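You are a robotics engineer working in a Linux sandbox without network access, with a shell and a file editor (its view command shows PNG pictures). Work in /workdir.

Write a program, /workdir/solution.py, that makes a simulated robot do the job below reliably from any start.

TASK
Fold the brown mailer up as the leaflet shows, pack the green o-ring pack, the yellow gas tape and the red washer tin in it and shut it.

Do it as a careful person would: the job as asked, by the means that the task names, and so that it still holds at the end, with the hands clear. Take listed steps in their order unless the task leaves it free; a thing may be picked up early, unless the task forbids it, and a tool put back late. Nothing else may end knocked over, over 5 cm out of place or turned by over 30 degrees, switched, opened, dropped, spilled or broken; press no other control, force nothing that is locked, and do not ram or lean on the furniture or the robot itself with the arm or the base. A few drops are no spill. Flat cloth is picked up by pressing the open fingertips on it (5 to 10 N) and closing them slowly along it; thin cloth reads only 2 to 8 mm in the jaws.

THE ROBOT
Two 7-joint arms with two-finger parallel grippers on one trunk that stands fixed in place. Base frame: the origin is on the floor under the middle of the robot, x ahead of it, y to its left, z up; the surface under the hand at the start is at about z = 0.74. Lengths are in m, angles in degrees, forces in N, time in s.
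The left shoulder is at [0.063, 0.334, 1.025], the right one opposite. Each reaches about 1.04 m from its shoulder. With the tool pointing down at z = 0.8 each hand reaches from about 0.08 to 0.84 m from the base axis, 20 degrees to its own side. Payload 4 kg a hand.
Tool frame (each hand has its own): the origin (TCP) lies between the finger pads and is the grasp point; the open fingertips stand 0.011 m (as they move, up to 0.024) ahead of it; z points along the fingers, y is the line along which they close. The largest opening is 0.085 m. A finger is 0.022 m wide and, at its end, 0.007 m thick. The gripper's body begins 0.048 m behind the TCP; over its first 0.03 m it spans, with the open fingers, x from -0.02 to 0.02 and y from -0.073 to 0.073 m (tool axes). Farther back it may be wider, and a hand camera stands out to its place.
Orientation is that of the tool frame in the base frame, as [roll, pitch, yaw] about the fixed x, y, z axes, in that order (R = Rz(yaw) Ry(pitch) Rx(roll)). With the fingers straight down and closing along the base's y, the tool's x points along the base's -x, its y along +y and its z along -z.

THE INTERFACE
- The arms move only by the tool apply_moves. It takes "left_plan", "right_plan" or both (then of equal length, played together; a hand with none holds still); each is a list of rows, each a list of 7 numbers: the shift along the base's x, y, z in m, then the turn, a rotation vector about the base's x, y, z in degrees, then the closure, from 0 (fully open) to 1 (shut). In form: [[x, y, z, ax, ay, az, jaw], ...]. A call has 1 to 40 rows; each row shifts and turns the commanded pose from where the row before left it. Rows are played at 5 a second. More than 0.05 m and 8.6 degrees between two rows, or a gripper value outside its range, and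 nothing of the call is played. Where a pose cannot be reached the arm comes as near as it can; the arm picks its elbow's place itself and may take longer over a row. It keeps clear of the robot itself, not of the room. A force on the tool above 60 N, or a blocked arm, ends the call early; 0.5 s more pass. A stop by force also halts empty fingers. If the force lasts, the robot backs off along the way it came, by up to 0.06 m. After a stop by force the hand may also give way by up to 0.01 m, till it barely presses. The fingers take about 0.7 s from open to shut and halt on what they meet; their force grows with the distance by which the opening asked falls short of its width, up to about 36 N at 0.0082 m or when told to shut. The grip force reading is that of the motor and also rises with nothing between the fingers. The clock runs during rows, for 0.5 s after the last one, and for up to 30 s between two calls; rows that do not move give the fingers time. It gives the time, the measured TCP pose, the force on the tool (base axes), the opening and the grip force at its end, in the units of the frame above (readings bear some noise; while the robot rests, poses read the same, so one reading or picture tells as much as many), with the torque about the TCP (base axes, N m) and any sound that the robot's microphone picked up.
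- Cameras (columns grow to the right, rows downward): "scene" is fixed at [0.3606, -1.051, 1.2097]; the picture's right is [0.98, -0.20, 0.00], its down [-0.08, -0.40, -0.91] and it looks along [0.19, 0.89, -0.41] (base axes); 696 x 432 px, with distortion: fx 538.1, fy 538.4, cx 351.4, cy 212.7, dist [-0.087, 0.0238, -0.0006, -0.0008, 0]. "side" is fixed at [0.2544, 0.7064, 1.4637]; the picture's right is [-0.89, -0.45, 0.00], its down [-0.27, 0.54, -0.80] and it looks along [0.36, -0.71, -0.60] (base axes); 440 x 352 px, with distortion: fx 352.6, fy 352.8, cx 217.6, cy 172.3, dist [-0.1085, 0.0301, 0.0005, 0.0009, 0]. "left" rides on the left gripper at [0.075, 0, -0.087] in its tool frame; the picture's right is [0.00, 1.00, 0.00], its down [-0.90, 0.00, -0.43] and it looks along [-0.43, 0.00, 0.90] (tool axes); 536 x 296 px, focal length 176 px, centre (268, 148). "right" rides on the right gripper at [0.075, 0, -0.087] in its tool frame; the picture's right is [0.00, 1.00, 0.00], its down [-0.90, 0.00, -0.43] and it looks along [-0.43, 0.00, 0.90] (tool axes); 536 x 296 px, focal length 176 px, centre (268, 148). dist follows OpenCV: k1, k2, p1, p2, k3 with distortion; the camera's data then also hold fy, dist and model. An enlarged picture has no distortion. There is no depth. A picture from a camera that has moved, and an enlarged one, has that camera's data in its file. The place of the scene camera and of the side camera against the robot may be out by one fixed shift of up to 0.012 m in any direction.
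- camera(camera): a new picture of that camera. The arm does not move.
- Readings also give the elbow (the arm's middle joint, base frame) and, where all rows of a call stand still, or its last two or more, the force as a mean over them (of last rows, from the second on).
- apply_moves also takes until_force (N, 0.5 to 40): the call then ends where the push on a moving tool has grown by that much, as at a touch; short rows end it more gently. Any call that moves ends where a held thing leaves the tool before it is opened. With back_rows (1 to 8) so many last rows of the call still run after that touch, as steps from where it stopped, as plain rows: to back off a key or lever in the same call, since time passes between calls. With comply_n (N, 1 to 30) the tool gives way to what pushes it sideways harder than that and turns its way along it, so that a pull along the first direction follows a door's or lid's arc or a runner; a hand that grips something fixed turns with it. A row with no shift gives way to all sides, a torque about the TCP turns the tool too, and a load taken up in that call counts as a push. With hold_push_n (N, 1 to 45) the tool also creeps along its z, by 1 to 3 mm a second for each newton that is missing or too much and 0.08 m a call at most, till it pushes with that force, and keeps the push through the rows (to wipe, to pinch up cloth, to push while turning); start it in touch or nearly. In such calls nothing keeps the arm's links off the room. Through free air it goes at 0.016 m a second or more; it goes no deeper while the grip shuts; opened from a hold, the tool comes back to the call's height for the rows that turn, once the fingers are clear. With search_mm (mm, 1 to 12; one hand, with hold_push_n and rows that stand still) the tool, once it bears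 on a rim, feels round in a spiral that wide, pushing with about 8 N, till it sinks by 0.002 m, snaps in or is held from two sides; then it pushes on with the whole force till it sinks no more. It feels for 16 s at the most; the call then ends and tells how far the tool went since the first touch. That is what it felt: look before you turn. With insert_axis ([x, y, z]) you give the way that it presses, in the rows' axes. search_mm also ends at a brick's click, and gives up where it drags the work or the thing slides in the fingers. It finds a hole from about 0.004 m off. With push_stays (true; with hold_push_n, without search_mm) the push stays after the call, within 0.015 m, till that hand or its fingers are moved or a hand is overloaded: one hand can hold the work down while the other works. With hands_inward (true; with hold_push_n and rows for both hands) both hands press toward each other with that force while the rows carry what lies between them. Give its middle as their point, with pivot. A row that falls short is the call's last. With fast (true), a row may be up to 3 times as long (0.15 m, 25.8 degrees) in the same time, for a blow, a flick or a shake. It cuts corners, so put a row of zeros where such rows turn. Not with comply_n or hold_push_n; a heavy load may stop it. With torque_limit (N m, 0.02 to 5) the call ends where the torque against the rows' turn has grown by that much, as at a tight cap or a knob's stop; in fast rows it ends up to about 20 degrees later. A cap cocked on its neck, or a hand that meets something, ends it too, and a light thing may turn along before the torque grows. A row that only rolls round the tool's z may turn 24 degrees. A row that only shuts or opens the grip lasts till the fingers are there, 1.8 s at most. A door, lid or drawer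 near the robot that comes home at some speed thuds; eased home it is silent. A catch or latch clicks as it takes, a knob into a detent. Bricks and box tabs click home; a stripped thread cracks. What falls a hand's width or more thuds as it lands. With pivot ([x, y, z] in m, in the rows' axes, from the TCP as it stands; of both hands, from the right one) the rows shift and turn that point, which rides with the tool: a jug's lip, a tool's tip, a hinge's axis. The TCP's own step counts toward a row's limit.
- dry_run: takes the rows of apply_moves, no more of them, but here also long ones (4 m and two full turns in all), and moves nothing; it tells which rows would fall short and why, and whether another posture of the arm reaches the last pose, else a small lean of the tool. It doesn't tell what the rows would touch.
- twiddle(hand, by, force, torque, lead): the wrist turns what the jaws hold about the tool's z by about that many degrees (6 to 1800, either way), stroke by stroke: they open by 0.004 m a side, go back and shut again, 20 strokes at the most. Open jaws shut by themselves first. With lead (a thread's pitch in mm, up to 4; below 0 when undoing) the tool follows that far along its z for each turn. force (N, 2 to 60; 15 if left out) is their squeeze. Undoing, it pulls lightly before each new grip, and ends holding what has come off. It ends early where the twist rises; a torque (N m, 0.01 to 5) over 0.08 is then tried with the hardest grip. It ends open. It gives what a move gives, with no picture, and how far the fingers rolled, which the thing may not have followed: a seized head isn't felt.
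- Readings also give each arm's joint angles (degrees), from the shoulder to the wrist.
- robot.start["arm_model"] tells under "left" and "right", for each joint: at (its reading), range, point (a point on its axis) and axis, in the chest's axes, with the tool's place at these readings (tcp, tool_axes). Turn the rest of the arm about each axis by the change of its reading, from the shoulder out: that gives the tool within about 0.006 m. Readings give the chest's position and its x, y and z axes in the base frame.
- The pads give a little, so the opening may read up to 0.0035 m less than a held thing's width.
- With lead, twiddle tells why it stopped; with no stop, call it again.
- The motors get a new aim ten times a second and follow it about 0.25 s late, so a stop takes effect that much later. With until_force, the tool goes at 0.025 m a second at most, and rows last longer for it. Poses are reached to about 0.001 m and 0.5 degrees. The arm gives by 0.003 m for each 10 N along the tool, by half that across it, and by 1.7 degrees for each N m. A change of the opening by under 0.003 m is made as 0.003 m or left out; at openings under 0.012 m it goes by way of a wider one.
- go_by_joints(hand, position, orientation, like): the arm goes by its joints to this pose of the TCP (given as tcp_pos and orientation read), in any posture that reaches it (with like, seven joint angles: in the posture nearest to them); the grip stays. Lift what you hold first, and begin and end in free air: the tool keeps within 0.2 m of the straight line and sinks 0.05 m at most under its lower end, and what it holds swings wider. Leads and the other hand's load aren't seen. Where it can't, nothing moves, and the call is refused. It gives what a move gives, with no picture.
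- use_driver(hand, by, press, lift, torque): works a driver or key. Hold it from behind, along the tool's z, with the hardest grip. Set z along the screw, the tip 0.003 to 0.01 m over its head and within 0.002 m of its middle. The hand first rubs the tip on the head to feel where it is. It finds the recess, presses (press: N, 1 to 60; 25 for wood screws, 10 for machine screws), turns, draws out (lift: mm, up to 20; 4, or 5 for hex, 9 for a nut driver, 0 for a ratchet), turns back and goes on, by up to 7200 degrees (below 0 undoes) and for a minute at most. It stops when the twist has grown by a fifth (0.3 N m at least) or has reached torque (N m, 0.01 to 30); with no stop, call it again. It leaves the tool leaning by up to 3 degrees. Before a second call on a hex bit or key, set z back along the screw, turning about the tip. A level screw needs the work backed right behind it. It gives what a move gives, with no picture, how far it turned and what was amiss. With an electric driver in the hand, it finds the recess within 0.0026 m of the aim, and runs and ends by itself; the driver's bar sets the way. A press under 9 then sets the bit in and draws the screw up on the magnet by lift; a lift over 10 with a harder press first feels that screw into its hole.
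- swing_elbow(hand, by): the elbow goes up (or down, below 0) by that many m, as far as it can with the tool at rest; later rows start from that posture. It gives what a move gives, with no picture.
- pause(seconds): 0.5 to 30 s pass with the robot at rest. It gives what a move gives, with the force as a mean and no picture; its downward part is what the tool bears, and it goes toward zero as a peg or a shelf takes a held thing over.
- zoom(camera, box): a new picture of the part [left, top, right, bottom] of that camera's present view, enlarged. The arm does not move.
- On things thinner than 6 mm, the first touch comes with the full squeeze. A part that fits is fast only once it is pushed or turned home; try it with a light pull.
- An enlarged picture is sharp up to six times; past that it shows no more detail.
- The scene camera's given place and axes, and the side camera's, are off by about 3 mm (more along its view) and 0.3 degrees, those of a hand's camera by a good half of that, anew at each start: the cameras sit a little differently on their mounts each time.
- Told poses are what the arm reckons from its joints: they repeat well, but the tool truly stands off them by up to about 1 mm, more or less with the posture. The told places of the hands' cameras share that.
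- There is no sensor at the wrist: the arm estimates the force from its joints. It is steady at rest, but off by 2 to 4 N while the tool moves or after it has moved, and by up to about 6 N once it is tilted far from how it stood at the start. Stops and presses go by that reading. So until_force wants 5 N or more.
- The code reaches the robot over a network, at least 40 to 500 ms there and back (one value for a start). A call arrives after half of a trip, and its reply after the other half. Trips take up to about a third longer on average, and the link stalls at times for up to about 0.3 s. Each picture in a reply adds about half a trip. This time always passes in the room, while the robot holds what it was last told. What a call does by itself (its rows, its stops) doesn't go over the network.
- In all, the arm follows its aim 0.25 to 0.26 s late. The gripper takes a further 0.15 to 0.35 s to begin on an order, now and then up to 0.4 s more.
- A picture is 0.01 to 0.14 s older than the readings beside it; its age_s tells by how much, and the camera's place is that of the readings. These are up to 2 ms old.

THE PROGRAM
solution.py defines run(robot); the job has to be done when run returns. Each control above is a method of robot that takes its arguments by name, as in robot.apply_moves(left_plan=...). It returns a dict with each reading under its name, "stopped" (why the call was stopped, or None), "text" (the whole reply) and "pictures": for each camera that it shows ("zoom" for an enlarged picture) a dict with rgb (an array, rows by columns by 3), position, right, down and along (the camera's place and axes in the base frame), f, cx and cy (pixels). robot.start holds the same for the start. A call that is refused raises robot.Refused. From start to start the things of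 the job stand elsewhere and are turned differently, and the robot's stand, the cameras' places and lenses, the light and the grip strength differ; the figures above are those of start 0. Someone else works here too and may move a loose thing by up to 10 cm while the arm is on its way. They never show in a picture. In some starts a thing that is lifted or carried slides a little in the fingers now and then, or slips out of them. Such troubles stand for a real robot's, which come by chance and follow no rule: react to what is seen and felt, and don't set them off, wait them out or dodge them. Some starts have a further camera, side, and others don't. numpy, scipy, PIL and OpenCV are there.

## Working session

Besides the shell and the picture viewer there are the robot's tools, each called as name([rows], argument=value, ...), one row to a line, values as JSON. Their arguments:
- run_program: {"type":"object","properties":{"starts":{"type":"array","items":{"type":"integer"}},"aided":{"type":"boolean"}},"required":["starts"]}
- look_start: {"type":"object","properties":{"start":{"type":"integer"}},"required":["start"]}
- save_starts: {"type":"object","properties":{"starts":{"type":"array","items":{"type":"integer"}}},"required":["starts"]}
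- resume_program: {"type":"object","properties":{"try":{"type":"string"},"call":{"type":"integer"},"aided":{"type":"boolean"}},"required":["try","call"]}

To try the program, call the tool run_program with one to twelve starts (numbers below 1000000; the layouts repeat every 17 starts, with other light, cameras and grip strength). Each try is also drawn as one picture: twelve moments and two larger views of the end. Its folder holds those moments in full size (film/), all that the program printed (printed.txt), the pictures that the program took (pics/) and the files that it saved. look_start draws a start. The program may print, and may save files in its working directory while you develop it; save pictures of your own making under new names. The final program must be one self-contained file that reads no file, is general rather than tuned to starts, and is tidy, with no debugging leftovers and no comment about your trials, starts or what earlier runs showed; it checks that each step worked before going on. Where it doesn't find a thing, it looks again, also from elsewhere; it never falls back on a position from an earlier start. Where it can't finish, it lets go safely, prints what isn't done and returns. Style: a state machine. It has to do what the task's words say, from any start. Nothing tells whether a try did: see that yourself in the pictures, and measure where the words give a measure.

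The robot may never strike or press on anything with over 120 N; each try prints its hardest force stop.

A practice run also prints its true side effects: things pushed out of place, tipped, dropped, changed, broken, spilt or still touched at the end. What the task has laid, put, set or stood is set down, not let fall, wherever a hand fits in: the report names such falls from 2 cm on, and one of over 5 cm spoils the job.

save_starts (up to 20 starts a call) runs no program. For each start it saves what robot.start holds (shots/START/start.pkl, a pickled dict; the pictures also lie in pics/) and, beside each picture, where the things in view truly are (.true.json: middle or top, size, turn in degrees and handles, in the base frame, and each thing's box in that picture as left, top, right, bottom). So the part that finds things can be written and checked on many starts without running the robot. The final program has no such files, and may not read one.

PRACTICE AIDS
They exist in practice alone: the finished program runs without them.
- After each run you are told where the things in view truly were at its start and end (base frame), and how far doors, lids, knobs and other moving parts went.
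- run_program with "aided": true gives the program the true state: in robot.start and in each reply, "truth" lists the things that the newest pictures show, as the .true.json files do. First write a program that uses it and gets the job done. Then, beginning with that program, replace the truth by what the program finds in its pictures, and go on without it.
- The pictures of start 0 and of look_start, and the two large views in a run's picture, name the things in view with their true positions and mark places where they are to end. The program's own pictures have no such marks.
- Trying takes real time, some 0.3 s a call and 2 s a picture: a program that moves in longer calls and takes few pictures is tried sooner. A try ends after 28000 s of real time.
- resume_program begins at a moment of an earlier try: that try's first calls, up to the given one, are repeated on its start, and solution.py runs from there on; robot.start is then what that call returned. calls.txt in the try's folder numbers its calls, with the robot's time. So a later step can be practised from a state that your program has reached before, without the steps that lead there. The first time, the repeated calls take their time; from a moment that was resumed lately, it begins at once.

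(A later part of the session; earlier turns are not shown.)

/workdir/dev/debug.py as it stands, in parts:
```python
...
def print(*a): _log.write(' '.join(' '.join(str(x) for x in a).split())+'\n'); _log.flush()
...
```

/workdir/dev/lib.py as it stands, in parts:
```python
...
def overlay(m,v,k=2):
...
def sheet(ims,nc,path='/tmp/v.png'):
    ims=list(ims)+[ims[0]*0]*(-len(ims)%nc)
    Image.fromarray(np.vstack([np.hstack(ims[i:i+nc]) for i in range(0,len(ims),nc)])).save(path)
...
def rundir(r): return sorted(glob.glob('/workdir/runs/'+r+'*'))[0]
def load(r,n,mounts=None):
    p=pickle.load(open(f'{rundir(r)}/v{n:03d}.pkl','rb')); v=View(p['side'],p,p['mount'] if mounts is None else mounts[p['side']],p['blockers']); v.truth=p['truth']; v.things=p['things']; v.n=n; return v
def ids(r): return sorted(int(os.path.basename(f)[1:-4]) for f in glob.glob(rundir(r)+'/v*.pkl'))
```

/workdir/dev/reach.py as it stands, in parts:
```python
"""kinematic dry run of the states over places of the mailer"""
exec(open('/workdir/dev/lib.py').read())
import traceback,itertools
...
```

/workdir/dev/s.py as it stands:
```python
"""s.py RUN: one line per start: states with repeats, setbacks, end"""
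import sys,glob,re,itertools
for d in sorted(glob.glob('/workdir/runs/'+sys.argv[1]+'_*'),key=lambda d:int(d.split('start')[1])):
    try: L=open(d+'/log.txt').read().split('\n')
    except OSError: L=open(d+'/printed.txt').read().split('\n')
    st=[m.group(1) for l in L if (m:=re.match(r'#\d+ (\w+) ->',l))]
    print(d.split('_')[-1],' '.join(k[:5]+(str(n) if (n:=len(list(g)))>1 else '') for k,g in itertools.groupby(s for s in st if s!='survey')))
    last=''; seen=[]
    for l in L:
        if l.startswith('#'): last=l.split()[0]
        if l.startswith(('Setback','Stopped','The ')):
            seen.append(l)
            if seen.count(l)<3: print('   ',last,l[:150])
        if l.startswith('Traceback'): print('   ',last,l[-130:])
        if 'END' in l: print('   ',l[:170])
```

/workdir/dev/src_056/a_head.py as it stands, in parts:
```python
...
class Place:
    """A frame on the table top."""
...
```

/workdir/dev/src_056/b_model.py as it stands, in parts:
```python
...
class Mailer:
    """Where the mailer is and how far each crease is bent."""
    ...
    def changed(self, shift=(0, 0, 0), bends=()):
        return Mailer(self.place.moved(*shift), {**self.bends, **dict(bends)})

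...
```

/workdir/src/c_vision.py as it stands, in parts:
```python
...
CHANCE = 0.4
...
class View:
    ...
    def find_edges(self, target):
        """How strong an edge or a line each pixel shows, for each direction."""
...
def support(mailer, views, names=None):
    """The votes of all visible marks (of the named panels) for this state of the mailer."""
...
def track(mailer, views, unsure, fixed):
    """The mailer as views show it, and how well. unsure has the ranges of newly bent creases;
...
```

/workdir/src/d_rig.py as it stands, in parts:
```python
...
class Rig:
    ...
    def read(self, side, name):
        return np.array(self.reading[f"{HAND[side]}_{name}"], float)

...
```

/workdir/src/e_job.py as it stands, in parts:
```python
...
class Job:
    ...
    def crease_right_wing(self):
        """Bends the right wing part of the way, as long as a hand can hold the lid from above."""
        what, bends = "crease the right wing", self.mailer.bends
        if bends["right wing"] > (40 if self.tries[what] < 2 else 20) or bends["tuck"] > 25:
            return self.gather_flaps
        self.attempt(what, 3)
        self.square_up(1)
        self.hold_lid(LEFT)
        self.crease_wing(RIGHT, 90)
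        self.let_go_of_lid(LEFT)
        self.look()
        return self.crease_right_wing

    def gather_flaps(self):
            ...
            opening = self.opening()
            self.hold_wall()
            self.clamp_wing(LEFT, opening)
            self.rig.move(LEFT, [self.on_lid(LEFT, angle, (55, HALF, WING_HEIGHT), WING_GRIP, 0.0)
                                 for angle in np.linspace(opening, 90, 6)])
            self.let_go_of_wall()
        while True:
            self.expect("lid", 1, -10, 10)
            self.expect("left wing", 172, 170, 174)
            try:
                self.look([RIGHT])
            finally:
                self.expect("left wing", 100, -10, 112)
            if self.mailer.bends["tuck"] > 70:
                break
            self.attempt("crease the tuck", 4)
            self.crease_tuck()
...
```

run_program(starts=[8,9,13,14,15,16], aided=true)

```text
start 8: the program ran to its end; ended at 1486 s after 518 calls; force stops 0; side effects: none; picture: runs/058_start8/film.png
truly, at the start (base frame, m): brown mailer middle [0.545, -0.075, 0.741], turned -78.0 degrees; green o-ring pack middle [0.526, -0.423, 0.748], turned 136.0 degrees; brown mailer inside top [0.549, -0.074, 0.743], turned -78.0 degrees; yellow gas tape middle [0.769, -0.281, 0.748], turned 61.0 degrees; red washer tin middle [0.669, 0.294, 0.748], turned 152.0 degrees; brown mailer right inner wall middle [0.59, -0.278, 0.741], turned to 0.0 degrees (shut 90.0, open 0.0); brown mailer right wall top middle [0.582, -0.242, 0.741], turned to 0.0 degrees (shut 90.0, open 0.0); brown mailer right front ear middle [0.482, -0.213, 0.741], turned to -0.0 degrees (shut 90.0, open 0.0); brown mailer right outer wall middle [0.574, -0.205, 0.741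], turned to -0.0 degrees (shut 90.0, open 0.0); brown mailer left front ear middle [0.429, 0.024, 0.741], turned to -0.0 degrees (shut 90.0, open 0.0); brown mailer left wall top middle [0.509, 0.092, 0.741], turned to 0.0 degrees (shut 90.0, open 0.0); brown mailer left outer wall middle [0.517, 0.055, 0.741], turned to -0.0 degrees (shut 90.0, open 0.0); brown mailer left inner wall middle [0.501, 0.128, 0.741], turned to 0.0 degrees (shut 90.0, open 0.0); brown mailer right back ear middle [0.662, -0.173, 0.741], turned to 0.0 degrees (shut 90.0, open 0.0); brown mailer left back ear middle [0.609, 0.063, 0.741], turned to 0.0 degrees (shut 90.0, open 0.0); brown mailer front wall middle [0.454, -0.095, 0.741], turned to 0.0 degrees (shut 90.0, open 0.0)
truly, at the end (base frame, m): brown mailer middle [0.55, -0.015, 0.741], turned -88.0 degrees; green o-ring pack middle [0.527, -0.016, 0.751], turned 93.0 degrees; brown mailer inside top [0.554, -0.015, 0.743], turned -88.0 degrees; yellow gas tape middle [0.578, -0.06, 0.751], turned 64.0 degrees; red washer tin middle [0.575, 0.011, 0.751], turned 154.0 degrees; brown mailer right wall top middle [0.553, -0.11, 0.81], turned to 92.5 degrees (shut 90.0, open 0.0); brown mailer right front ear middle [0.52, -0.111, 0.775], turned to 89.5 degrees (shut 90.0, open 0.0); brown mailer left wall top middle [0.547, 0.08, 0.81], turned to 90.6 degrees (shut 90.0, open 0.0); brown mailer right outer wall middle [0.553, -0.114, 0.776], turned to 89.6 degrees (shut 90.0, open 0.0); brown mailer right inner wall middle [0.552, -0.106, 0.776], turned to 86.9 degrees (shut 90.0, open 0.0); brown mailer right lid wing middle [0.553, -0.096, 0.783], turned to 102.5 degrees (shut 90.0, open 0.0); brown mailer left front ear middle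 [0.514, 0.079, 0.775], turned to 89.5 degrees (shut 90.0, open 0.0); brown mailer left outer wall middle [0.547, 0.083, 0.776], turned to 89.6 degrees (shut 90.0, open 0.0); brown mailer right back ear middle [0.585, -0.109, 0.774], turned to 89.5 degrees (shut 90.0, open 0.0); brown mailer left inner wall middle [0.547, 0.076, 0.776], turned to 88.8 degrees (shut 90.0, open 0.0); brown mailer left lid wing middle [0.548, 0.066, 0.783], turned to 103.2 degrees (shut 90.0, open 0.0)
truly, parts that move: brown mailer right inner wall turns from 90 (shut) to 0 (open) degrees: 0 at the start, -0.3 to 99.7 on the way, 86.9 at the end; brown mailer right wall top turns from 90 (shut) to 0 (open) degrees: 0 at the start, 0 to 99 on the way, 92.5 at the end; brown mailer right front ear turns from 90 (shut) to 0 (open) degrees: -0 at the start, -60.9 to 166 on the way, 89.5 at the end; brown mailer right outer wall turns from 90 (shut) to 0 (open) degrees: -0 at the start, -0 to 90.4 on the way, 89.6 at the end; brown mailer left front ear turns from 90 (shut) to 0 (open) degrees: -0 at the start, -53.4 to 167.5 on the way, 89.5 at the end; brown mailer left wall top turns from 90 (shut) to 0 (open) degrees: 0 at the start, -0.3 to 98.2 on the way, 90.6 at the end; brown mailer left outer wall turns from 90 (shut) to 0 (open) degrees: -0 at the start, -0 to 90.3 on the way, 89.6 at the end; brown mailer left inner wall turns from 90 (shut) to 0 (open) degrees: 0 at the start, -1.6 to 107.5 on the way, 88.8 at the end

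start 9: the program ran to its end; ended at 1419 s after 490 calls; force stops 0; side effects: none; picture: runs/058_start9/film.png
truly, at the start (base frame, m): brown mailer middle [0.493, -0.208, 0.741], turned -88.0 degrees; green o-ring pack middle [0.696, -0.411, 0.748], turned -35.0 degrees; brown mailer inside top [0.497, -0.208, 0.743], turned -88.0 degrees; yellow gas tape middle [0.443, -0.513, 0.748], turned -156.0 degrees; red washer tin middle [0.677, 0.335, 0.748], turned -180.0 degrees; brown mailer right wall top middle [0.499, -0.378, 0.741], turned to 0.0 degrees (shut 90.0, open 0.0); brown mailer right inner wall middle [0.5, -0.416, 0.741], turned to 0.0 degrees (shut 90.0, open 0.0); brown mailer right outer wall middle [0.497, -0.341, 0.741], turned to -0.0 degrees (shut 90.0, open 0.0); brown mailer right front ear middle [0.405, -0.332, 0.741], turned to -0.0 degrees (shut 90.0, open 0.0); brown mailer right back ear middle [0.589, -0.326, 0.741], turned to 0.0 degrees (shut 90.0, open 0.0); brown mailer left inner wall middle [0.486, 0.0, 0.741], turned to 0.0 degrees (shut 90.0, open 0.0); brown mailer left front ear middle [0.397, -0.09, 0.741], turned to -0.0 degrees (shut 90.0, open 0.0); brown mailer left wall top middle [0.487, -0.037, 0.741], turned to 0.0 degrees (shut 90.0, open 0.0); brown mailer front wall middle [0.4, -0.211, 0.741], turned to 0.0 degrees (shut 90.0, open 0.0); brown mailer left outer wall middle [0.488, -0.075, 0.741], turned to -0.0 degrees (shut 90.0, open 0.0); brown mailer back wall middle [0.586, -0.205, 0.741], turned to -0.0 degrees (shut 90.0, open 0.0)
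truly, at the end (base frame, m): brown mailer middle [0.56, 0.007, 0.741], turned -84.0 degrees; green o-ring pack middle [0.535, 0.001, 0.751], turned -84.0 degrees; brown mailer inside top [0.564, 0.007, 0.743], turned -84.0 degrees; yellow gas tape middle [0.586, -0.042, 0.751], turned -155.0 degrees; red washer tin middle [0.583, 0.028, 0.751], turned -177.0 degrees; brown mailer left wall top middle [0.55, 0.102, 0.811], turned to 90.0 degrees (shut 90.0, open 0.0); brown mailer right wall top middle [0.569, -0.088, 0.81], turned to 90.6 degrees (shut 90.0, open 0.0); brown mailer left front ear middle [0.517, 0.098, 0.775], turned to 89.5 degrees (shut 90.0, open 0.0); brown mailer left outer wall middle [0.55, 0.105, 0.776], turned to 89.6 degrees (shut 90.0, open 0.0); brown mailer left inner wall middle [0.551, 0.098, 0.777], turned to 89.4 degrees (shut 90.0, open 0.0); brown mailer right front ear middle [0.536, -0.091, 0.775], turned to 89.5 degrees (shut 90.0, open 0.0); brown mailer left lid wing middle [0.553, 0.088, 0.783], turned to 103.2 degrees (shut 90.0, open 0.0); brown mailer left back ear middle [0.582, 0.105, 0.774], turned to 89.5 degrees (shut 90.0, open 0.0); brown mailer right outer wall middle [0.569, -0.091, 0.776], turned to 89.6 degrees (shut 90.0, open 0.0); brown mailer right inner wall middle [0.569, -0.084, 0.776], turned to 88.8 degrees (shut 90.0, open 0.0); brown mailer right lid wing middle [0.569, -0.076, 0.783], turned to 99.2 degrees (shut 90.0, open 0.0)
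truly, parts that move: brown mailer right wall top turns from 90 (shut) to 0 (open) degrees: 0 at the start, 0 to 98.5 on the way, 90.6 at the end; brown mailer right inner wall turns from 90 (shut) to 0 (open) degrees: 0 at the start, 0 to 106.6 on the way, 88.8 at the end; brown mailer right outer wall turns from 90 (shut) to 0 (open) degrees: -0 at the start, -0 to 90.4 on the way, 89.6 at the end; brown mailer right front ear turns from 90 (shut) to 0 (open) degrees: -0 at the start, -59.6 to 164.5 on the way, 89.5 at the end; brown mailer right back ear turns from 90 (shut) to 0 (open) degrees: 0 at the start, -59.6 to 167.4 on the way, 89.5 at the end; brown mailer left inner wall turns from 90 (shut) to 0 (open) degrees: 0 at the start, -1.1 to 107.2 on the way, 89.4 at the end; brown mailer left front ear turns from 90 (shut) to 0 (open) degrees: -0 at the start, -45.1 to 167 on the way, 89.5 at the end; brown mailer left wall top turns from 90 (shut) to 0 (open) degrees: 0 at the start, 0 to 98.3 on the way, 90 at the end

start 13: the program ran to its end; ended at 1535 s after 531 calls; force stops 0; side effects: none; picture: runs/058_start13/film.png
truly, at the start (base frame, m): brown mailer middle [0.573, -0.06, 0.741], turned 58.0 degrees; green o-ring pack middle [0.441, -0.497, 0.748], turned 58.0 degrees; brown mailer inside top [0.57, -0.057, 0.743], turned 58.0 degrees; yellow gas tape middle [0.582, -0.479, 0.748], turned 146.0 degrees; red washer tin middle [0.579, 0.216, 0.748], turned -122.0 degrees; brown mailer lid middle [0.416, 0.039, 0.741], turned to -0.0 degrees (shut 90.0, open 0.0); brown mailer right lid wing middle [0.476, 0.135, 0.741], turned to 0.0 degrees (shut 90.0, open 0.0); brown mailer back wall middle [0.494, -0.01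, 0.741], turned to -0.0 degrees (shut 90.0, open 0.0); brown mailer right back ear middle [0.559, 0.092, 0.741], turned to 0.0 degrees (shut 90.0, open 0.0); brown mailer tuck flap middle [0.341, 0.086, 0.741], turned to -0.0 degrees (shut 90.0, open 0.0); brown mailer left inner wall middle [0.462, -0.236, 0.741], turned to 0.0 degrees (shut 90.0, open 0.0); brown mailer left lid wing middle [0.356, -0.056, 0.741], turned to 0.0 degrees (shut 90.0, open 0.0); brown mailer left wall top middle [0.482, -0.204, 0.741], turned to 0.0 degrees (shut 90.0, open 0.0); brown mailer left back ear middle [0.43, -0.113, 0.741], turned to 0.0 degrees (shut 90.0, open 0.0); brown mailer right outer wall middle [0.644, 0.053, 0.741], turned to -0.0 degrees (shut 90.0, open 0.0); brown mailer left outer wall middle [0.502, -0.172, 0.741], turned to -0.0 degrees (shut 90.0, open 0.0)
truly, at the end (base frame, m): brown mailer middle [0.553, 0.011, 0.741], turned -89.0 degrees; green o-ring pack middle [0.532, 0.009, 0.751], turned 91.0 degrees; brown mailer inside top [0.557, 0.011, 0.743], turned -89.0 degrees; yellow gas tape middle [0.582, -0.037, 0.751], turned 144.0 degrees; red washer tin middle [0.581, 0.03, 0.751], turned -120.0 degrees; brown mailer left wall top middle [0.552, 0.106, 0.81], turned to 91.7 degrees (shut 90.0, open 0.0); brown mailer left front ear middle [0.519, 0.106, 0.775], turned to 89.5 degrees (shut 90.0, open 0.0); brown mailer right wall top middle [0.555, -0.084, 0.81], turned to 90.7 degrees (shut 90.0, open 0.0); brown mailer left outer wall middle [0.552, 0.11, 0.776], turned to 89.6 degrees (shut 90.0, open 0.0); brown mailer left inner wall middle [0.552, 0.102, 0.776], turned to 87.7 degrees (shut 90.0, open 0.0); brown mailer left lid wing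 middle [0.553, 0.092, 0.783], turned to 103.2 degrees (shut 90.0, open 0.0); brown mailer right front ear middle [0.522, -0.085, 0.775], turned to 89.5 degrees (shut 90.0, open 0.0); brown mailer left back ear middle [0.584, 0.107, 0.774], turned to 89.5 degrees (shut 90.0, open 0.0); brown mailer right outer wall middle [0.555, -0.087, 0.776], turned to 89.6 degrees (shut 90.0, open 0.0); brown mailer right inner wall middle [0.555, -0.08, 0.776], turned to 88.7 degrees (shut 90.0, open 0.0); brown mailer right lid wing middle [0.556, -0.071, 0.783], turned to 100.6 degrees (shut 90.0, open 0.0)
truly, parts that move: brown mailer lid turns from 90 (shut) to 0 (open) degrees: -0 at the start, -1.2 to 91 on the way, 91 at the end; brown mailer right lid wing turns from 90 (shut) to 0 (open) degrees: 0 at the start, 0 to 172 on the way, 100.6 at the end; brown mailer back wall turns from 90 (shut) to 0 (open) degrees: -0 at the start, -0 to 158.5 on the way, 91.1 at the end; brown mailer right back ear turns from 90 (shut) to 0 (open) degrees: 0 at the start, -64.8 to 163.6 on the way, 89.5 at the end; brown mailer tuck flap turns from 90 (shut) to 0 (open) degrees: -0 at the start, -0.1 to 144.1 on the way, 88.7 at the end; brown mailer left inner wall turns from 90 (shut) to 0 (open) degrees: 0 at the start, -1.6 to 102 on the way, 87.7 at the end; brown mailer left lid wing turns from 90 (shut) to 0 (open) degrees: 0 at the start, 0 to 172 on the way, 103.2 at the end; brown mailer left wall top turns from 90 (shut) to 0 (open) degrees: 0 at the start, 0 to 98.6 on the way, 91.7 at the end

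start 14: the program ran to its end; ended at 1547 s after 541 calls; force stops 0; side effects: none; picture: runs/058_start14/film.png
truly, at the start (base frame, m): brown mailer middle [0.552, 0.018, 0.741], turned -2.0 degrees; green o-ring pack middle [0.638, -0.297, 0.748], turned -124.0 degrees; brown mailer inside top [0.552, 0.022, 0.743], turned -2.0 degrees; yellow gas tape middle [0.397, -0.201, 0.748], turned 72.0 degrees; red washer tin middle [0.526, 0.468, 0.748], turned -89.0 degrees; brown mailer front wall middle [0.55, -0.075, 0.741], turned to 0.0 degrees (shut 90.0, open 0.0); brown mailer left front ear middle [0.428, -0.071, 0.741], turned to -0.0 degrees (shut 90.0, open 0.0); brown mailer left lid wing middle [0.444, 0.206, 0.741], turned to 0.0 degrees (shut 90.0, open 0.0); brown mailer tuck flap middle [0.559, 0.292, 0.741], turned to -0.0 degrees (shut 90.0, open 0.0); brown mailer lid middle [0.557, 0.203, 0.741], turned to -0.0 degrees (shut 90.0, open 0.0); brown mailer left back ear middle [0.433, 0.113, 0.741], turned to 0.0 degrees (shut 90.0, open 0.0); brown mailer back wall middle [0.554, 0.112, 0.741], turned to -0.0 degrees (shut 90.0, open 0.0); brown mailer right front ear middle [0.671, -0.077, 0.741], turned to -0.0 degrees (shut 90.0, open 0.0); brown mailer right lid wing middle [0.67, 0.201, 0.741], turned to 0.0 degrees (shut 90.0, open 0.0); brown mailer left outer wall middle [0.419, 0.021, 0.741], turned to -0.0 degrees (shut 90.0, open 0.0); brown mailer left wall top middle [0.381, 0.022, 0.741], turned to 0.0 degrees (shut 90.0, open 0.0)
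truly, at the end (base frame, m): brown mailer middle [0.56, -0.001, 0.741], turned -89.0 degrees; green o-ring pack middle [0.538, 0.0, 0.751], turned -87.0 degrees; brown mailer inside top [0.564, -0.001, 0.743], turned -89.0 degrees; yellow gas tape middle [0.59, -0.044, 0.751], turned 76.0 degrees; red washer tin middle [0.587, 0.025, 0.751], turned -87.0 degrees; brown mailer left wall top middle [0.558, 0.094, 0.81], turned to 91.8 degrees (shut 90.0, open 0.0); brown mailer right wall top middle [0.561, -0.096, 0.81], turned to 91.9 degrees (shut 90.0, open 0.0); brown mailer left front ear middle [0.525, 0.094, 0.775], turned to 89.5 degrees (shut 90.0, open 0.0); brown mailer right front ear middle [0.528, -0.096, 0.775], turned to 89.5 degrees (shut 90.0, open 0.0); brown mailer left outer wall middle [0.558, 0.098, 0.776], turned to 89.6 degrees (shut 90.0, open 0.0); brown mailer right outer wall middle [0.561, -0.099, 0.776], turned to 89.6 degrees (shut 90.0, open 0.0); brown mailer left inner wall middle [0.559, 0.091, 0.776], turned to 87.6 degrees (shut 90.0, open 0.0); brown mailer left lid wing middle [0.559, 0.08, 0.785], turned to 103.2 degrees (shut 90.0, open 0.0); brown mailer right inner wall middle [0.561, -0.092, 0.776], turned to 87.5 degrees (shut 90.0, open 0.0); brown mailer right lid wing middle [0.561, -0.082, 0.785], turned to 102.5 degrees (shut 90.0, open 0.0); brown mailer left back ear middle [0.59, 0.095, 0.774], turned to 89.5 degrees (shut 90.0, open 0.0)
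truly, parts that move: brown mailer front wall turns from 90 (shut) to 0 (open) degrees: 0 at the start, -0.1 to 157.6 on the way, 89.2 at the end; brown mailer left front ear turns from 90 (shut) to 0 (open) degrees: -0 at the start, -60.2 to 167.4 on the way, 89.5 at the end; brown mailer left lid wing turns from 90 (shut) to 0 (open) degrees: 0 at the start, 0 to 172 on the way, 103.2 at the end; brown mailer tuck flap turns from 90 (shut) to 0 (open) degrees: -0 at the start, -1.4 to 145.2 on the way, 90.2 at the end; brown mailer lid turns from 90 (shut) to 0 (open) degrees: -0 at the start, -1.1 to 89.5 on the way, 89.5 at the end; brown mailer left back ear turns from 90 (shut) to 0 (open) degrees: 0 at the start, -62.2 to 163.6 on the way, 89.5 at the end; brown mailer back wall turns from 90 (shut) to 0 (open) degrees: -0 at the start, -0 to 158 on the way, 91.1 at the end; brown mailer right front ear turns from 90 (shut) to 0 (open) degrees: -0 at the start, -63.2 to 164.4 on the way, 89.5 at the end

start 15: the program ran to its end; ended at 1608 s after 593 calls; force stops 0; side effects: none; picture: runs/058_start15/film.png
truly, at the start (base frame, m): brown mailer middle [0.565, 0.131, 0.741], turned 126.0 degrees; green o-ring pack middle [0.529, -0.301, 0.748], turned -154.0 degrees; brown mailer inside top [0.562, 0.128, 0.743], turned 126.0 degrees; yellow gas tape middle [0.684, -0.218, 0.748], turned -45.0 degrees; red washer tin middle [0.616, 0.371, 0.748], turned -81.0 degrees; brown mailer right wall top middle [0.464, 0.268, 0.741], turned to 0.0 degrees (shut 90.0, open 0.0); brown mailer right outer wall middle [0.486, 0.238, 0.741], turned to -0.0 degrees (shut 90.0, open 0.0); brown mailer right inner wall middle [0.442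, 0.298, 0.741], turned to 0.0 degrees (shut 90.0, open 0.0); brown mailer left lid wing middle [0.483, -0.07, 0.741], turned to 0.0 degrees (shut 90.0, open 0.0); brown mailer right front ear middle [0.568, 0.283, 0.741], turned to -0.0 degrees (shut 90.0, open 0.0); brown mailer right back ear middle [0.419, 0.174, 0.741], turned to 0.0 degrees (shut 90.0, open 0.0); brown mailer left back ear middle [0.563, -0.022, 0.741], turned to 0.0 degrees (shut 90.0, open 0.0); brown mailer front wall middle [0.64, 0.186, 0.741], turned to 0.0 degrees (shut 90.0, open 0.0); brown mailer back wall middle [0.49, 0.075, 0.741], turned to -0.0 degrees (shut 90.0, open 0.0); brown mailer right lid wing middle [0.349, 0.111, 0.741], turned to 0.0 degrees (shut 90.0, open 0.0); brown mailer tuck flap middle [0.345, -0.032, 0.741], turned to -0.0 degrees (shut 90.0, open 0.0)
truly, at the end (base frame, m): brown mailer middle [0.558, 0.003, 0.741], turned -88.0 degrees; green o-ring pack middle [0.539, 0.004, 0.751], turned -87.0 degrees; brown mailer inside top [0.562, 0.003, 0.743], turned -88.0 degrees; yellow gas tape middle [0.591, -0.042, 0.751], turned -42.0 degrees; red washer tin middle [0.588, 0.027, 0.751], turned -80.0 degrees; brown mailer left lid wing middle [0.553, 0.084, 0.829], turned to 103.2 degrees (shut 90.0, open 0.0); brown mailer left wall top middle [0.554, 0.098, 0.81], turned to 90.8 degrees (shut 90.0, open 0.0); brown mailer right lid wing middle [0.559, -0.079, 0.829], turned to 100.3 degrees (shut 90.0, open 0.0); brown mailer right wall top middle [0.562, -0.092, 0.81], turned to 91.0 degrees (shut 90.0, open 0.0); brown mailer left front ear middle [0.522, 0.097, 0.774], turned to 89.5 degrees (shut 90.0, open 0.0); brown mailer right front ear middle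 [0.53, -0.093, 0.774], turned to 89.5 degrees (shut 90.0, open 0.0); brown mailer left outer wall middle [0.554, 0.101, 0.776], turned to 89.6 degrees (shut 90.0, open 0.0); brown mailer tuck flap middle [0.501, 0.001, 0.875], turned to 62.2 degrees (shut 90.0, open 0.0); brown mailer left inner wall middle [0.554, 0.094, 0.776], turned to 88.6 degrees (shut 90.0, open 0.0); brown mailer right outer wall middle [0.562, -0.095, 0.776], turned to 89.6 degrees (shut 90.0, open 0.0); brown mailer right inner wall middle [0.562, -0.088, 0.776], turned to 88.4 degrees (shut 90.0, open 0.0)
truly, parts that move: brown mailer right wall top turns from 90 (shut) to 0 (open) degrees: 0 at the start, 0 to 98.2 on the way, 91 at the end; brown mailer right outer wall turns from 90 (shut) to 0 (open) degrees: -0 at the start, -0 to 90.4 on the way, 89.6 at the end; brown mailer right inner wall turns from 90 (shut) to 0 (open) degrees: 0 at the start, 0 to 104.7 on the way, 88.4 at the end; brown mailer left lid wing turns from 90 (shut) to 0 (open) degrees: 0 at the start, 0 to 172 on the way, 103.2 at the end; brown mailer right front ear turns from 90 (shut) to 0 (open) degrees: -0 at the start, -63.9 to 164.7 on the way, 89.5 at the end; brown mailer right back ear turns from 90 (shut) to 0 (open) degrees: 0 at the start, -66.3 to 165 on the way, 89.5 at the end; brown mailer left back ear turns from 90 (shut) to 0 (open) degrees: 0 at the start, -65.7 to 164.5 on the way, 89.5 at the end; brown mailer front wall turns from 90 (shut) to 0 (open) degrees: 0 at the start, 0 to 158.5 on the way, 90.7 at the end

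start 16: the program ran to its end; ended at 1692 s after 611 calls; force stops 0; side effects: none; picture: runs/058_start16/film.png
truly, at the start (base frame, m): brown mailer middle [0.532, -0.113, 0.741], turned -53.0 degrees; green o-ring pack middle [0.797, -0.276, 0.748], turned 49.0 degrees; brown mailer inside top [0.535, -0.11, 0.743], turned -53.0 degrees; yellow gas tape middle [0.504, -0.343, 0.748], turned -51.0 degrees; red washer tin middle [0.693, 0.203, 0.748], turned -44.0 degrees; brown mailer left lid wing middle [0.613, 0.089, 0.741], turned to 0.0 degrees (shut 90.0, open 0.0); brown mailer left back ear middle [0.533, 0.04, 0.741], turned to 0.0 degrees (shut 90.0, open 0.0); brown mailer left inner wall middle [0.407, 0.054, 0.741], turned to 0.0 degrees (shut 90.0, open 0.0); brown mailer left wall top middle [0.43, 0.024, 0.741], turned to 0.0 degrees (shut 90.0, open 0.0); brown mailer left outer wall middle [0.452, -0.006, 0.741], turned to -0.0 degrees (shut 90.0, open 0.0); brown mailer right front ear middle [0.531, -0.265, 0.741], turned to -0.0 degrees (shut 90.0, open 0.0); brown mailer lid middle [0.68, -0.001, 0.741], turned to -0.0 degrees (shut 90.0, open 0.0); brown mailer back wall middle [0.607, -0.056, 0.741], turned to -0.0 degrees (shut 90.0, open 0.0); brown mailer front wall middle [0.458, -0.169, 0.741], turned to 0.0 degrees (shut 90.0, open 0.0); brown mailer tuck flap middle [0.751, 0.052, 0.741], turned to -0.0 degrees (shut 90.0, open 0.0); brown mailer left front ear middle [0.386, -0.071, 0.741], turned to -0.0 degrees (shut 90.0, open 0.0)
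truly, at the end (base frame, m): brown mailer middle [0.546, 0.005, 0.741], turned -89.0 degrees; green o-ring pack middle [0.527, 0.006, 0.751], turned 91.0 degrees; brown mailer inside top [0.55, 0.005, 0.743], turned -89.0 degrees; yellow gas tape middle [0.576, -0.039, 0.751], turned -44.0 degrees; red washer tin middle [0.574, 0.03, 0.751], turned -20.0 degrees; brown mailer left wall top middle [0.544, 0.1, 0.811], turned to 88.8 degrees (shut 90.0, open 0.0); brown mailer right wall top middle [0.548, -0.09, 0.81], turned to 91.1 degrees (shut 90.0, open 0.0); brown mailer left front ear middle [0.511, 0.1, 0.775], turned to 89.5 degrees (shut 90.0, open 0.0); brown mailer left outer wall middle [0.544, 0.104, 0.776], turned to 89.6 degrees (shut 90.0, open 0.0); brown mailer right front ear middle [0.515, -0.09, 0.775], turned to 89.5 degrees (shut 90.0, open 0.0); brown mailer left inner wall middle [0.544, 0.097, 0.777], turned to 90.6 degrees (shut 90.0, open 0.0); brown mailer left lid wing middle [0.546, 0.086, 0.783], turned to 103.2 degrees (shut 90.0, open 0.0); brown mailer right outer wall middle [0.548, -0.093, 0.776], turned to 89.6 degrees (shut 90.0, open 0.0); brown mailer right inner wall middle [0.548, -0.086, 0.776], turned to 88.3 degrees (shut 90.0, open 0.0); brown mailer right lid wing middle [0.549, -0.076, 0.783], turned to 102.6 degrees (shut 90.0, open 0.0); brown mailer left back ear middle [0.576, 0.101, 0.774], turned to 89.5 degrees (shut 90.0, open 0.0)
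truly, parts that move: brown mailer left lid wing turns from 90 (shut) to 0 (open) degrees: 0 at the start, 0 to 172 on the way, 103.2 at the end; brown mailer left back ear turns from 90 (shut) to 0 (open) degrees: 0 at the start, -48.5 to 162.4 on the way, 89.5 at the end; brown mailer left inner wall turns from 90 (shut) to 0 (open) degrees: 0 at the start, -1.6 to 108.6 on the way, 90.6 at the end; brown mailer left wall top turns from 90 (shut) to 0 (open) degrees: 0 at the start, 0 to 98.1 on the way, 88.8 at the end; brown mailer left outer wall turns from 90 (shut) to 0 (open) degrees: -0 at the start, -0 to 90.3 on the way, 89.6 at the end; brown mailer right front ear turns from 90 (shut) to 0 (open) degrees: -0 at the start, -60.9 to 168.1 on the way, 89.5 at the end; brown mailer lid turns from 90 (shut) to 0 (open) degrees: -0 at the start, -1.6 to 91.2 on the way, 91.2 at the end; brown mailer back wall turns from 90 (shut) to 0 (open) degrees: -0 at the start, -0 to 154 on the way, 91.1 at the end
```

```bash
cd /workdir; python3 dev/s.py 058; cat > dev/l.sh <<'E'
#!/bin/sh
# l.sh RUN_START FROMPATTERN: compact log tail
sed -n "/$2/,\$p" /workdir/runs/$1/log.txt | sed -E 's/ lag=\[[^]]*\]//g' | cut -c1-${3:-150}
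E
chmod +x dev/l.sh; dev/l.sh 058_start15 'crease_right_wing -> gather'; dev/l.sh 058_start14 'gather_flaps -> shut'
```

```text
start8 make_4 calib lift_2 raise3 fold_3 strai2 roll_3 pack stow pack stow push_ stow pack stow slide stow pack creas2 gathe shut_
    #518 shut_lid -> END t=1486 at=[ 19. -14. 2.] err=[-1.2 1.4 -0.1] pv=-23 true:gre[ 0. -23. 11.] yel[46. 27. 11.] red[-25. 26. 11.]
start9 make_3 calib lift_2 raise3 fold_3 strai2 roll_3 pack stow pack stow push_ stow pack stow slide stow pack creas2 gathe
    #490 ile "solution.py", line 1802, in shut_lid raise GiveUp("the lid does not stay shut") <run_path>.GiveUp: the lid does not stay shut
start13 make_8 calib lift_2 raise3 fold_3 strai2 roll_3 pack stow pack stow push_ stow pack stow slide stow pack creas2 gathe shut_
    #531 shut_lid -> END t=1534 at=[24. 8. 1.] err=[ 0.4 -3. 0. ] pv=-21 true:gre[ 2. -21. 11.] yel[48. 28. 11.] red[-19. 28. 11.]
start14 make_7 calib lift_2 raise3 fold_3 strai2 roll_3 pack stow pack stow push_ stow pack stow slide stow pack creas2 gathe shut_
    #541 shut_lid -> END t=1546 at=[30. -2. 1.] err=[ 0.4 -1.6 -0.3] pv=-22 true:gre[ -1. -22. 11.] yel[44. 30. 11.] red[-25. 28. 11.]
start15 make_10 calib lift_2 raise3 fold_3 strai2 roll_3 pack stow pack stow push_ stow pack stow slide stow pack creas2 gathe
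    #593 ile "solution.py", line 1802, in shut_lid raise GiveUp("the lid does not stay shut") <run_path>.GiveUp: the lid does not stay shut
start16 make_5 calib lift_2 raise3 fold_3 strai2 roll_3 pack2 stow pack stow push_ stow pack recov pack stow slide stow pack creas2 gathe shut_
    #489 Setback in pack: stopped in row 12 (left hand): the held thing left the tool; the commanded pose is now the measured one
    #611 shut_lid -> END t=1691 at=[15. 7. 1.] err=[-0.8 2.2 -0.1] pv=-19 true:gre[ -1. -19. 11.] yel[45. 29. 11.] red[-24. 28. 11.]
#544 crease_right_wing -> gather_flaps t=1437 at=[19. 1. 2.] err=[ 1.1 -0.2 -0.1] pv=-17
#549 held R F=[-1 -1 -1] g=2.7 pv=-17
#552 swept L F=[ 2 -1 1] g=0.0 err=[-2. -0.2 -0.2] lw=128 z=2 pv=-16
#554 swept L F=[ 1 -1 2] g=23.6 err=[-2. -0.2 -0.2] lw=148 z=2 pv=-16
#555 clamped L F=[3 0 2] g=7.7 lw=172 pv=-17
#561 look 0.88 at=[21. -1. 3.] err=[ 0.3 -3.9 0.3] lid=-2/-1 lw=172/172 pv=-16
#564 tuck flat R F=[ 0 -5 7] g=0.0 err=[-0.6 -4.7 0. ] tuck=144 pv=-16
#569 look 0.92 at=[22. -1. 3.] err=[ 1.3 -3.3 0.1] lid=-4/-1 tuck=77/76 lw=172/172 pv=-16
#572 swept R F=[ 2 -4 2] g=23.6 err=[ 0.5 -3.2 -0.3] rw=148 pv=-17
#573 clamped R F=[ 1 -5 1] g=7.1 rw=172 pv=-17
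#573 gather_flaps -> shut_lid t=1560 at=[22. -1. 3.] err=[-0.3 -1.7 -1.1] pv=-17
#574 lowered R F=[ 2 -4 6] g=7.1 L F=[2 1 5] g=7.7 err=[-2.2 -1.5 -0.4] lid=51 pv=-17
#575 released R F=[ 1 -4 1] g=31.3 pv=-16
#578 tucked R F=[ 1 -5 4] g=55.3 err=[-4.6 -1.5 -1. ] tuck=115 rw=100 pv=-18
#579 apply_moves ['stopped in row 7 (right hand): the held thing left the tool; the commanded pose is now the measured one']
#580 released L F=[3 1 1] g=30.8 err=[-13.3 -5. -2.5] lid=53 tuck=103 lw=103 pv=-20
#581 22 R F=[ 1 -2 15] g=55.3 err=[-14.5 -5. -2. ] fw=91 lid=57 pv=-20
#582 eased R F=[ 0 -1 5] g=85.2 err=[-13.5 -5. -2. ] fw=89 lid=66 tuck=76 pv=-20
#584 pressed R F=[1 1 9] g=86.4 err=[-11.6 -4.8 -1.3] lid=85 tuck=62 pv=-19
#593 look 0.86 at=[29. 2. 2.] err=[ 1.1 -0.7 0.2] lid=46/? tuck=90/62! rw=90/100! lw=90/103! pv=-19
Traceback (most recent call last): File "solution.py", line 1921, in run state=job.step(state) if hasattr(job,'step') else state() ~~~~~~~~^^^^^^^ Fil
#521 gather_flaps -> shut_lid t=1496 at=[21. -5. 0.] err=[-0.6 -4.3 -0.7] z=2 pv=-16
#522 lowered R F=[5 2 5] g=6.8 L F=[-2 -4 5] g=7.6 lid=51 pv=-17
#523 released R F=[3 2 1] g=28.9 pv=-18
#526 tucked R F=[-1 -4 0] g=54.7 err=[-3.4 -0.7 -0.9] tuck=115 rw=103 pv=-18
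#527 apply_moves ['stopped in row 7 (right hand): the held thing left the tool; the commanded pose is now the measured one']
#528 released L F=[-2 -5 2] g=30.8 err=[-9.4 -5.2 -2.8] lw=103 pv=-20
#529 22 R F=[-1 1 1] g=53.6 err=[-14.4 -4.8 -1. ] lid=65 tuck=105 pv=-22
#530 eased R F=[-1 2 0] g=85.1 err=[-10.4 -4.3 -0.9] pv=-22
#532 pressed R F=[1 1 4] g=86.1 err=[-9.3 -4.5 -0.6] lid=90 tuck=90 pv=-22
#541 look 0.88 at=[30. -2. 1.] err=[ 0.4 -1.6 -0.3] lid=90/? rw=90/102! lw=90/103! pv=-22
#541 shut_lid -> END t=1546 at=[30. -2. 1.] err=[ 0.4 -1.6 -0.3] pv=-22 true:gre[ -1. -22. 11.] yel[44. 30. 11.] red[-25. 28. 11.]
```

```bash
cd /workdir; dev/l.sh 058_start9 'gather_flaps -> shut' | tail -4; for s in 8 9 13 14 16; do grep -h pressed runs/058_start$s/log.txt | cut -c1-120; grep -h "look" runs/058_start$s/log.txt | tail -1| cut -c1-150; done; sed -n '/#47[0-9] /,/#510/p' runs/058_start16/log.txt | sed -E 's/ lag=\[[^]]*\]//g' | cut -c1-150 | head -20; grep -n "pack -> pack" -B12 runs/058_start16/log.txt | sed -E 's/ lag=\[[^]]*\]//g' | cut -c1-150; ls runs/058_start9/v4[89]*
```

```text
#479 eased R F=[1 3 2] g=85.2 err=[-10.6 -4.7 -0.2] pv=-26
#481 pressed R F=[1 0 6] g=86.1 err=[-8.9 -4.7 -0.1] lid=91 tuck=88 pv=-25
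#490 look 0.71 at=[30. 3. 6.] err=[ 0.7 -3.9 0. ] lid=57/? rw=90/99! lo=86/90 lw=90/103! pv=-25
Traceback (most recent call last): File "solution.py", line 1921, in run state=job.step(state) if hasattr(job,'step') else state() ~~~~~~~~^^^^^^^ Fil
#509 pressed R lag=[-1.5 0.2 4.2] F=[-1 0 5] g=85.5 err=[-9. -3. -0.4] lid=91 tuck=88 pv=-23
#518 look 0.88 at=[ 19. -14. 2.] err=[-1.2 1.4 -0.1] lid=89/? ro=93/90 ri=90/87 rw=90/102! lo=86/90 lw=90/103! pv=-23
#481 pressed R lag=[-0.4 2.2 3.7] F=[1 0 6] g=86.1 err=[-8.9 -4.7 -0.1] lid=91 tuck=88 pv=-25
#490 look 0.71 at=[30. 3. 6.] err=[ 0.7 -3.9 0. ] lid=57/? rw=90/99! lo=86/90 lw=90/103! pv=-25
#522 pressed R lag=[-0. -0.4 4. ] F=[2 0 4] g=85.8 err=[-5.7 -7.5 0.1] lid=91 tuck=89 pv=-21
#531 look 0.90 at=[24. 8. 1.] err=[ 0.4 -3. 0. ] lid=88/? rw=90/101! lw=90/103! pv=-21
#532 pressed R lag=[0. 1.7 5.8] F=[1 1 4] g=86.1 err=[-9.3 -4.5 -0.6] lid=90 tuck=90 pv=-22
#541 look 0.88 at=[30. -2. 1.] err=[ 0.4 -1.6 -0.3] lid=90/? rw=90/102! lw=90/103! pv=-22
#602 pressed R lag=[-0.9 2.2 4.5] F=[ 1 -1 8] g=86.1 err=[-6.2 -0.3 0.8] lid=91 tuck=88 pv=-19
#611 look 0.97 at=[15. 7. 1.] err=[-0.8 2.2 -0.1] lid=90/? rw=90/103! lw=90/103! pv=-19
#471 in box gre 0.95 [ -0. -24.2] true:gre[ -1. -25. 11.] yel[43. 32. 11.] red[-325. 177. 8.]
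#471 in box yel 0.91 [45.2 33.4] true:gre[ -1. -25. 11.] yel[43. 32. 11.] red[-325. 177. 8.]
#471 stow -> pack t=1285 at=[8. 2. 1.] err=[-0.3 2. -0. ]
#482 red washer tin 0.88
#484 red washer tin 0.87
#487 gripped L F=[-2 -1 0] g=47.9
#488 carried L F=[-2 0 -1] g=47.9
#489 apply_moves ['stopped in row 12 (left hand): the held thing left the tool; the commanded pose is now the measured one']
Setback in pack: stopped in row 12 (left hand): the held thing left the tool; the commanded pose is now the measured one
#489 pack -> recover t=1330 at=[8. 2. 1.] err=[-0.3 2. -0. ]
#497 look 0.91 at=[7. 2. 1.] err=[-0.9 2.2 -0.1]
#497 recover -> pack t=1358 at=[7. 2. 1.] err=[-0.9 2.2 -0.1]
#505 red washer tin 0.90 err=[-0.7 2.2 -0. ]
#507 red washer tin 0.88 err=[-0.7 2.2 -0. ]
#510 gripped L F=[ 0 -2 0] g=47.6 err=[-0.7 2.2 -0. ]
125-#352 roll_sides -> roll_sides t=1026 at=[ 6. -4. 6.] err=[-0.5 2.3 0.1]
126-#352 roll_sides -> pack t=1026 at=[ 6. -4. 6.] err=[-0.5 2.3 0.1]
127-#358 towed z=3
128-#365 look 0.90 at=[8. 2. 1.] err=[-0.5 1.9 -0.1]
129-#378 green o-ring pack 0.92
130-#380 green o-ring pack 0.90
131-#383 gripped R F=[-1 0 2] g=69.6
132-#384 carried R F=[-1 0 0] g=69.6
133-#385 carried R F=[-1 -1 0] g=69.6
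134-#386 carried R F=[ 0 0 -1] g=69.6
135-#387 carried R F=[0 0 0] g=69.6
136-#388 set down R F=[0 0 0] g=77.7 true:gre[350. 166. 8.] yel[427. -42. 8.] red[-325. 178. 8.]
137:#389 pack -> pack t=1102 at=[8. 2. 1.] err=[-0.2 1.9 -0.2]
runs/058_start9/v489.pkl
runs/058_start9/v490.pkl
```

```bash
cd /workdir; cat dev/lib.py | head -70; cat dev/g1.py | head -30
```

```text
import sys,glob,json,pickle,time,os
from PIL import Image
exec(''.join(open(f).read() for f in sorted(glob.glob('/workdir/src/[a-e]_*.py'))))
np.set_printoptions(precision=2,suppress=True,linewidth=200)
NOB=np.array([[0,0,-1e4,1.]])
def overlay(m,v,k=2):
    im=np.clip(np.exp(v.logs)-12,0,255); im=(255*(im/255)**0.8).astype('u1'); im=cv2.resize(im,None,fx=k,fy=k,interpolation=cv2.INTER_CUBIC)
    _,_,px,d=visible_marks(m,v)
    if len(px):
      vt=v.edge_votes(px,d)[0]
      for p,e,t in zip(px,d,vt):
        a=((p-e*1.2+.5)*k-.5)*16; b=((p+e*1.2+.5)*k-.5)*16
        cv2.line(im,tuple(map(int,a)),tuple(map(int,b)),(0,255,255) if t>0.5 else (255,0,255),1,cv2.LINE_AA,4)
    return im
def sheet(ims,nc,path='/tmp/v.png'):
    ims=list(ims)+[ims[0]*0]*(-len(ims)%nc)
    Image.fromarray(np.vstack([np.hstack(ims[i:i+nc]) for i in range(0,len(ims),nc)])).save(path)
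_d=open('/workdir/dev/debug.py').read()
class D: fresh={}
exec(_d[_d.index('TN={'):_d.index('_call=Rig')]+_d[_d.index('def true_place'):_d.index('def report')])
def rundir(r): return sorted(glob.glob('/workdir/runs/'+r+'*'))[0]
def load(r,n,mounts=None):
    p=pickle.load(open(f'{rundir(r)}/v{n:03d}.pkl','rb')); v=View(p['side'],p,p['mount'] if mounts is None else mounts[p['side']],p['blockers']); v.truth=p['truth']; v.things=p['things']; v.n=n; return v
def ids(r): return sorted(int(os.path.basename(f)[1:-4]) for f in glob.glob(rundir(r)+'/v*.pkl'))
"""which places and yaws of the goods can be packed straight away"""
src=open('/workdir/dev/reach.py').read().split("if __name__")[0]; exec(src)
j=Job.__new__(Job); j.rig=Dry(); j.mailer=Mailer(Place(545,-2,-89))
def test(name,place,verbose=False):
    j.goods={name:place}; side=RIGHT if place.y<0 else LEFT
    def onward(grip):
        berth = j.berth(name, side, grip)
        u, v, _ = j.mailer.place.from_base(berth.pos)
        beside = [berth._replace(pos=berth.pos + j.mailer.place.axes @ (side * out - u, -30 - v, height))
                  for out, height in ((280, 28), (190, 28), (175, 100), (side * u, 100))]
        return [raised(grip, 30), *beside, raised(berth, 90), berth]
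    if verbose:
        def reach(side,poses):
            arm=j.rig.arms[side]; joints,miss=arm.posture(poses[0]); print('first',joints,miss)
            for last, pose in zip(poses, poses[1:]):
                spin = turn_between(last.rot, pose.rot)
                for share in (0.25, 0.5, 0.75, 1):
                    between = Pose(last.pos + share * (pose.pos - last.pos), turn(spin, share) @ last.rot, 0)
                    joints, more, _ = arm.solve(between, joints, 20, elbow_up=0.1)
                print('  ',pose.pos,joints,round(more,1))
            return False
        j.reachable=reach
    return j.choose_grip(name,side,[0 if name==PACK else 20],[GOODS[name].length],onward)
if __name__=='__main__':
    a=j.rig.arms[RIGHT]; print(a.low,a.high)
    test(PACK,Place(505,-465,75),True)
```

```bash
cd /workdir; cat > dev/fin.py <<'E'
"""fin.py run_start...: how the last look scores lid angles"""
exec(open('/workdir/dev/lib.py').read())
def last(r):
    c=sorted(glob.glob(rundir(r)+'/c[0-9]*.pkl')); n=ids(r)[-2:]
    c=[x for x in c if int(x[-7:-4])<n[0]][-1]; j=pickle.load(open(c,'rb'))['job']
    m=Mailer(Place(*j['mailer'][1][1:]),dict(j['mailer'][2])); vs=[load(r,k) for k in n]
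    for v in vs: v.find_edges(m.place.origin)
    m.bends.update({"left wing": 100.0, "right wing": 100.0, "tuck": 90.0,'lid':90.})
    return m,vs,j['fixed']+["left wing", "right wing", "tuck"]
if __name__=='__main__':
  ims=[]
  for r in sys.argv[1:]:
    m,vs,fixed=last(r); f,q=track(m,vs,{},fixed+['lid','back wall'])
    print(r,'q=%.2f'%q,'bw=%.0f'%f.bends['back wall'],' '.join('%d:%.0f/%d'%(a,np.sum((s:=support(f.changed(bends={'lid':a}),vs))-CHANCE),len(s)) for a in (46,56,66,76,80,84,88,90,92)))
    ims+=[overlay(f,v,1) for v in vs]
  sheet(ims[:4],2)
E
python3 dev/fin.py 058_start9 057_start10 058_start15 058_start8 058_start13 058_start14 058_start16 057_start2 057_start3 057_start4 057_start5 057_start11
```

```text
058_start9 q=0.75 bw=86 46:121/408 56:123/429 66:77/393 76:119/424 80:113/421 84:126/424 88:135/399 90:143/404 92:151/408
057_start10 q=0.84 bw=90 46:171/398 56:124/356 66:120/353 76:187/403 80:187/409 84:186/411 88:178/384 90:173/390 92:169/380
058_start15 q=0.75 bw=93 46:187/390 56:117/355 66:112/357 76:140/377 80:152/422 84:146/430 88:135/397 90:132/381 92:117/339
058_start8 q=0.87 bw=92 46:146/416 56:115/378 66:105/375 76:120/398 80:144/435 84:179/440 88:189/416 90:193/406 92:168/362
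058_start13 q=0.91 bw=91 46:166/409 56:123/365 66:124/363 76:156/422 80:158/423 84:181/428 88:195/397 90:201/395 92:189/372
058_start14 q=0.89 bw=92 46:155/417 56:122/378 66:128/374 76:148/427 80:154/426 84:172/432 88:197/407 90:192/393 92:179/371
058_start16 q=0.92 bw=90 46:150/407 56:117/361 66:130/360 76:148/414 80:156/417 84:163/417 88:194/390 90:207/396 92:208/393
057_start2 q=0.96 bw=91 46:157/408 56:132/364 66:134/361 76:159/415 80:167/417 84:194/422 88:219/394 90:221/392 92:223/387
057_start3 q=0.92 bw=91 46:145/408 56:121/364 66:127/363 76:141/416 80:148/418 84:175/423 88:199/392 90:203/389 92:182/347
057_start4 q=0.88 bw=91 46:161/417 56:130/378 66:134/376 76:138/392 80:166/430 84:192/432 88:201/401 90:175/364 92:169/352
057_start5 q=0.85 bw=90 46:135/424 56:112/384 66:120/383 76:129/423 80:133/428 84:138/429 88:160/403 90:184/409 92:179/399
057_start11 q=0.90 bw=91 46:153/421 56:107/375 66:113/375 76:142/425 80:147/426 84:179/425 88:194/411 90:204/407 92:187/374
```

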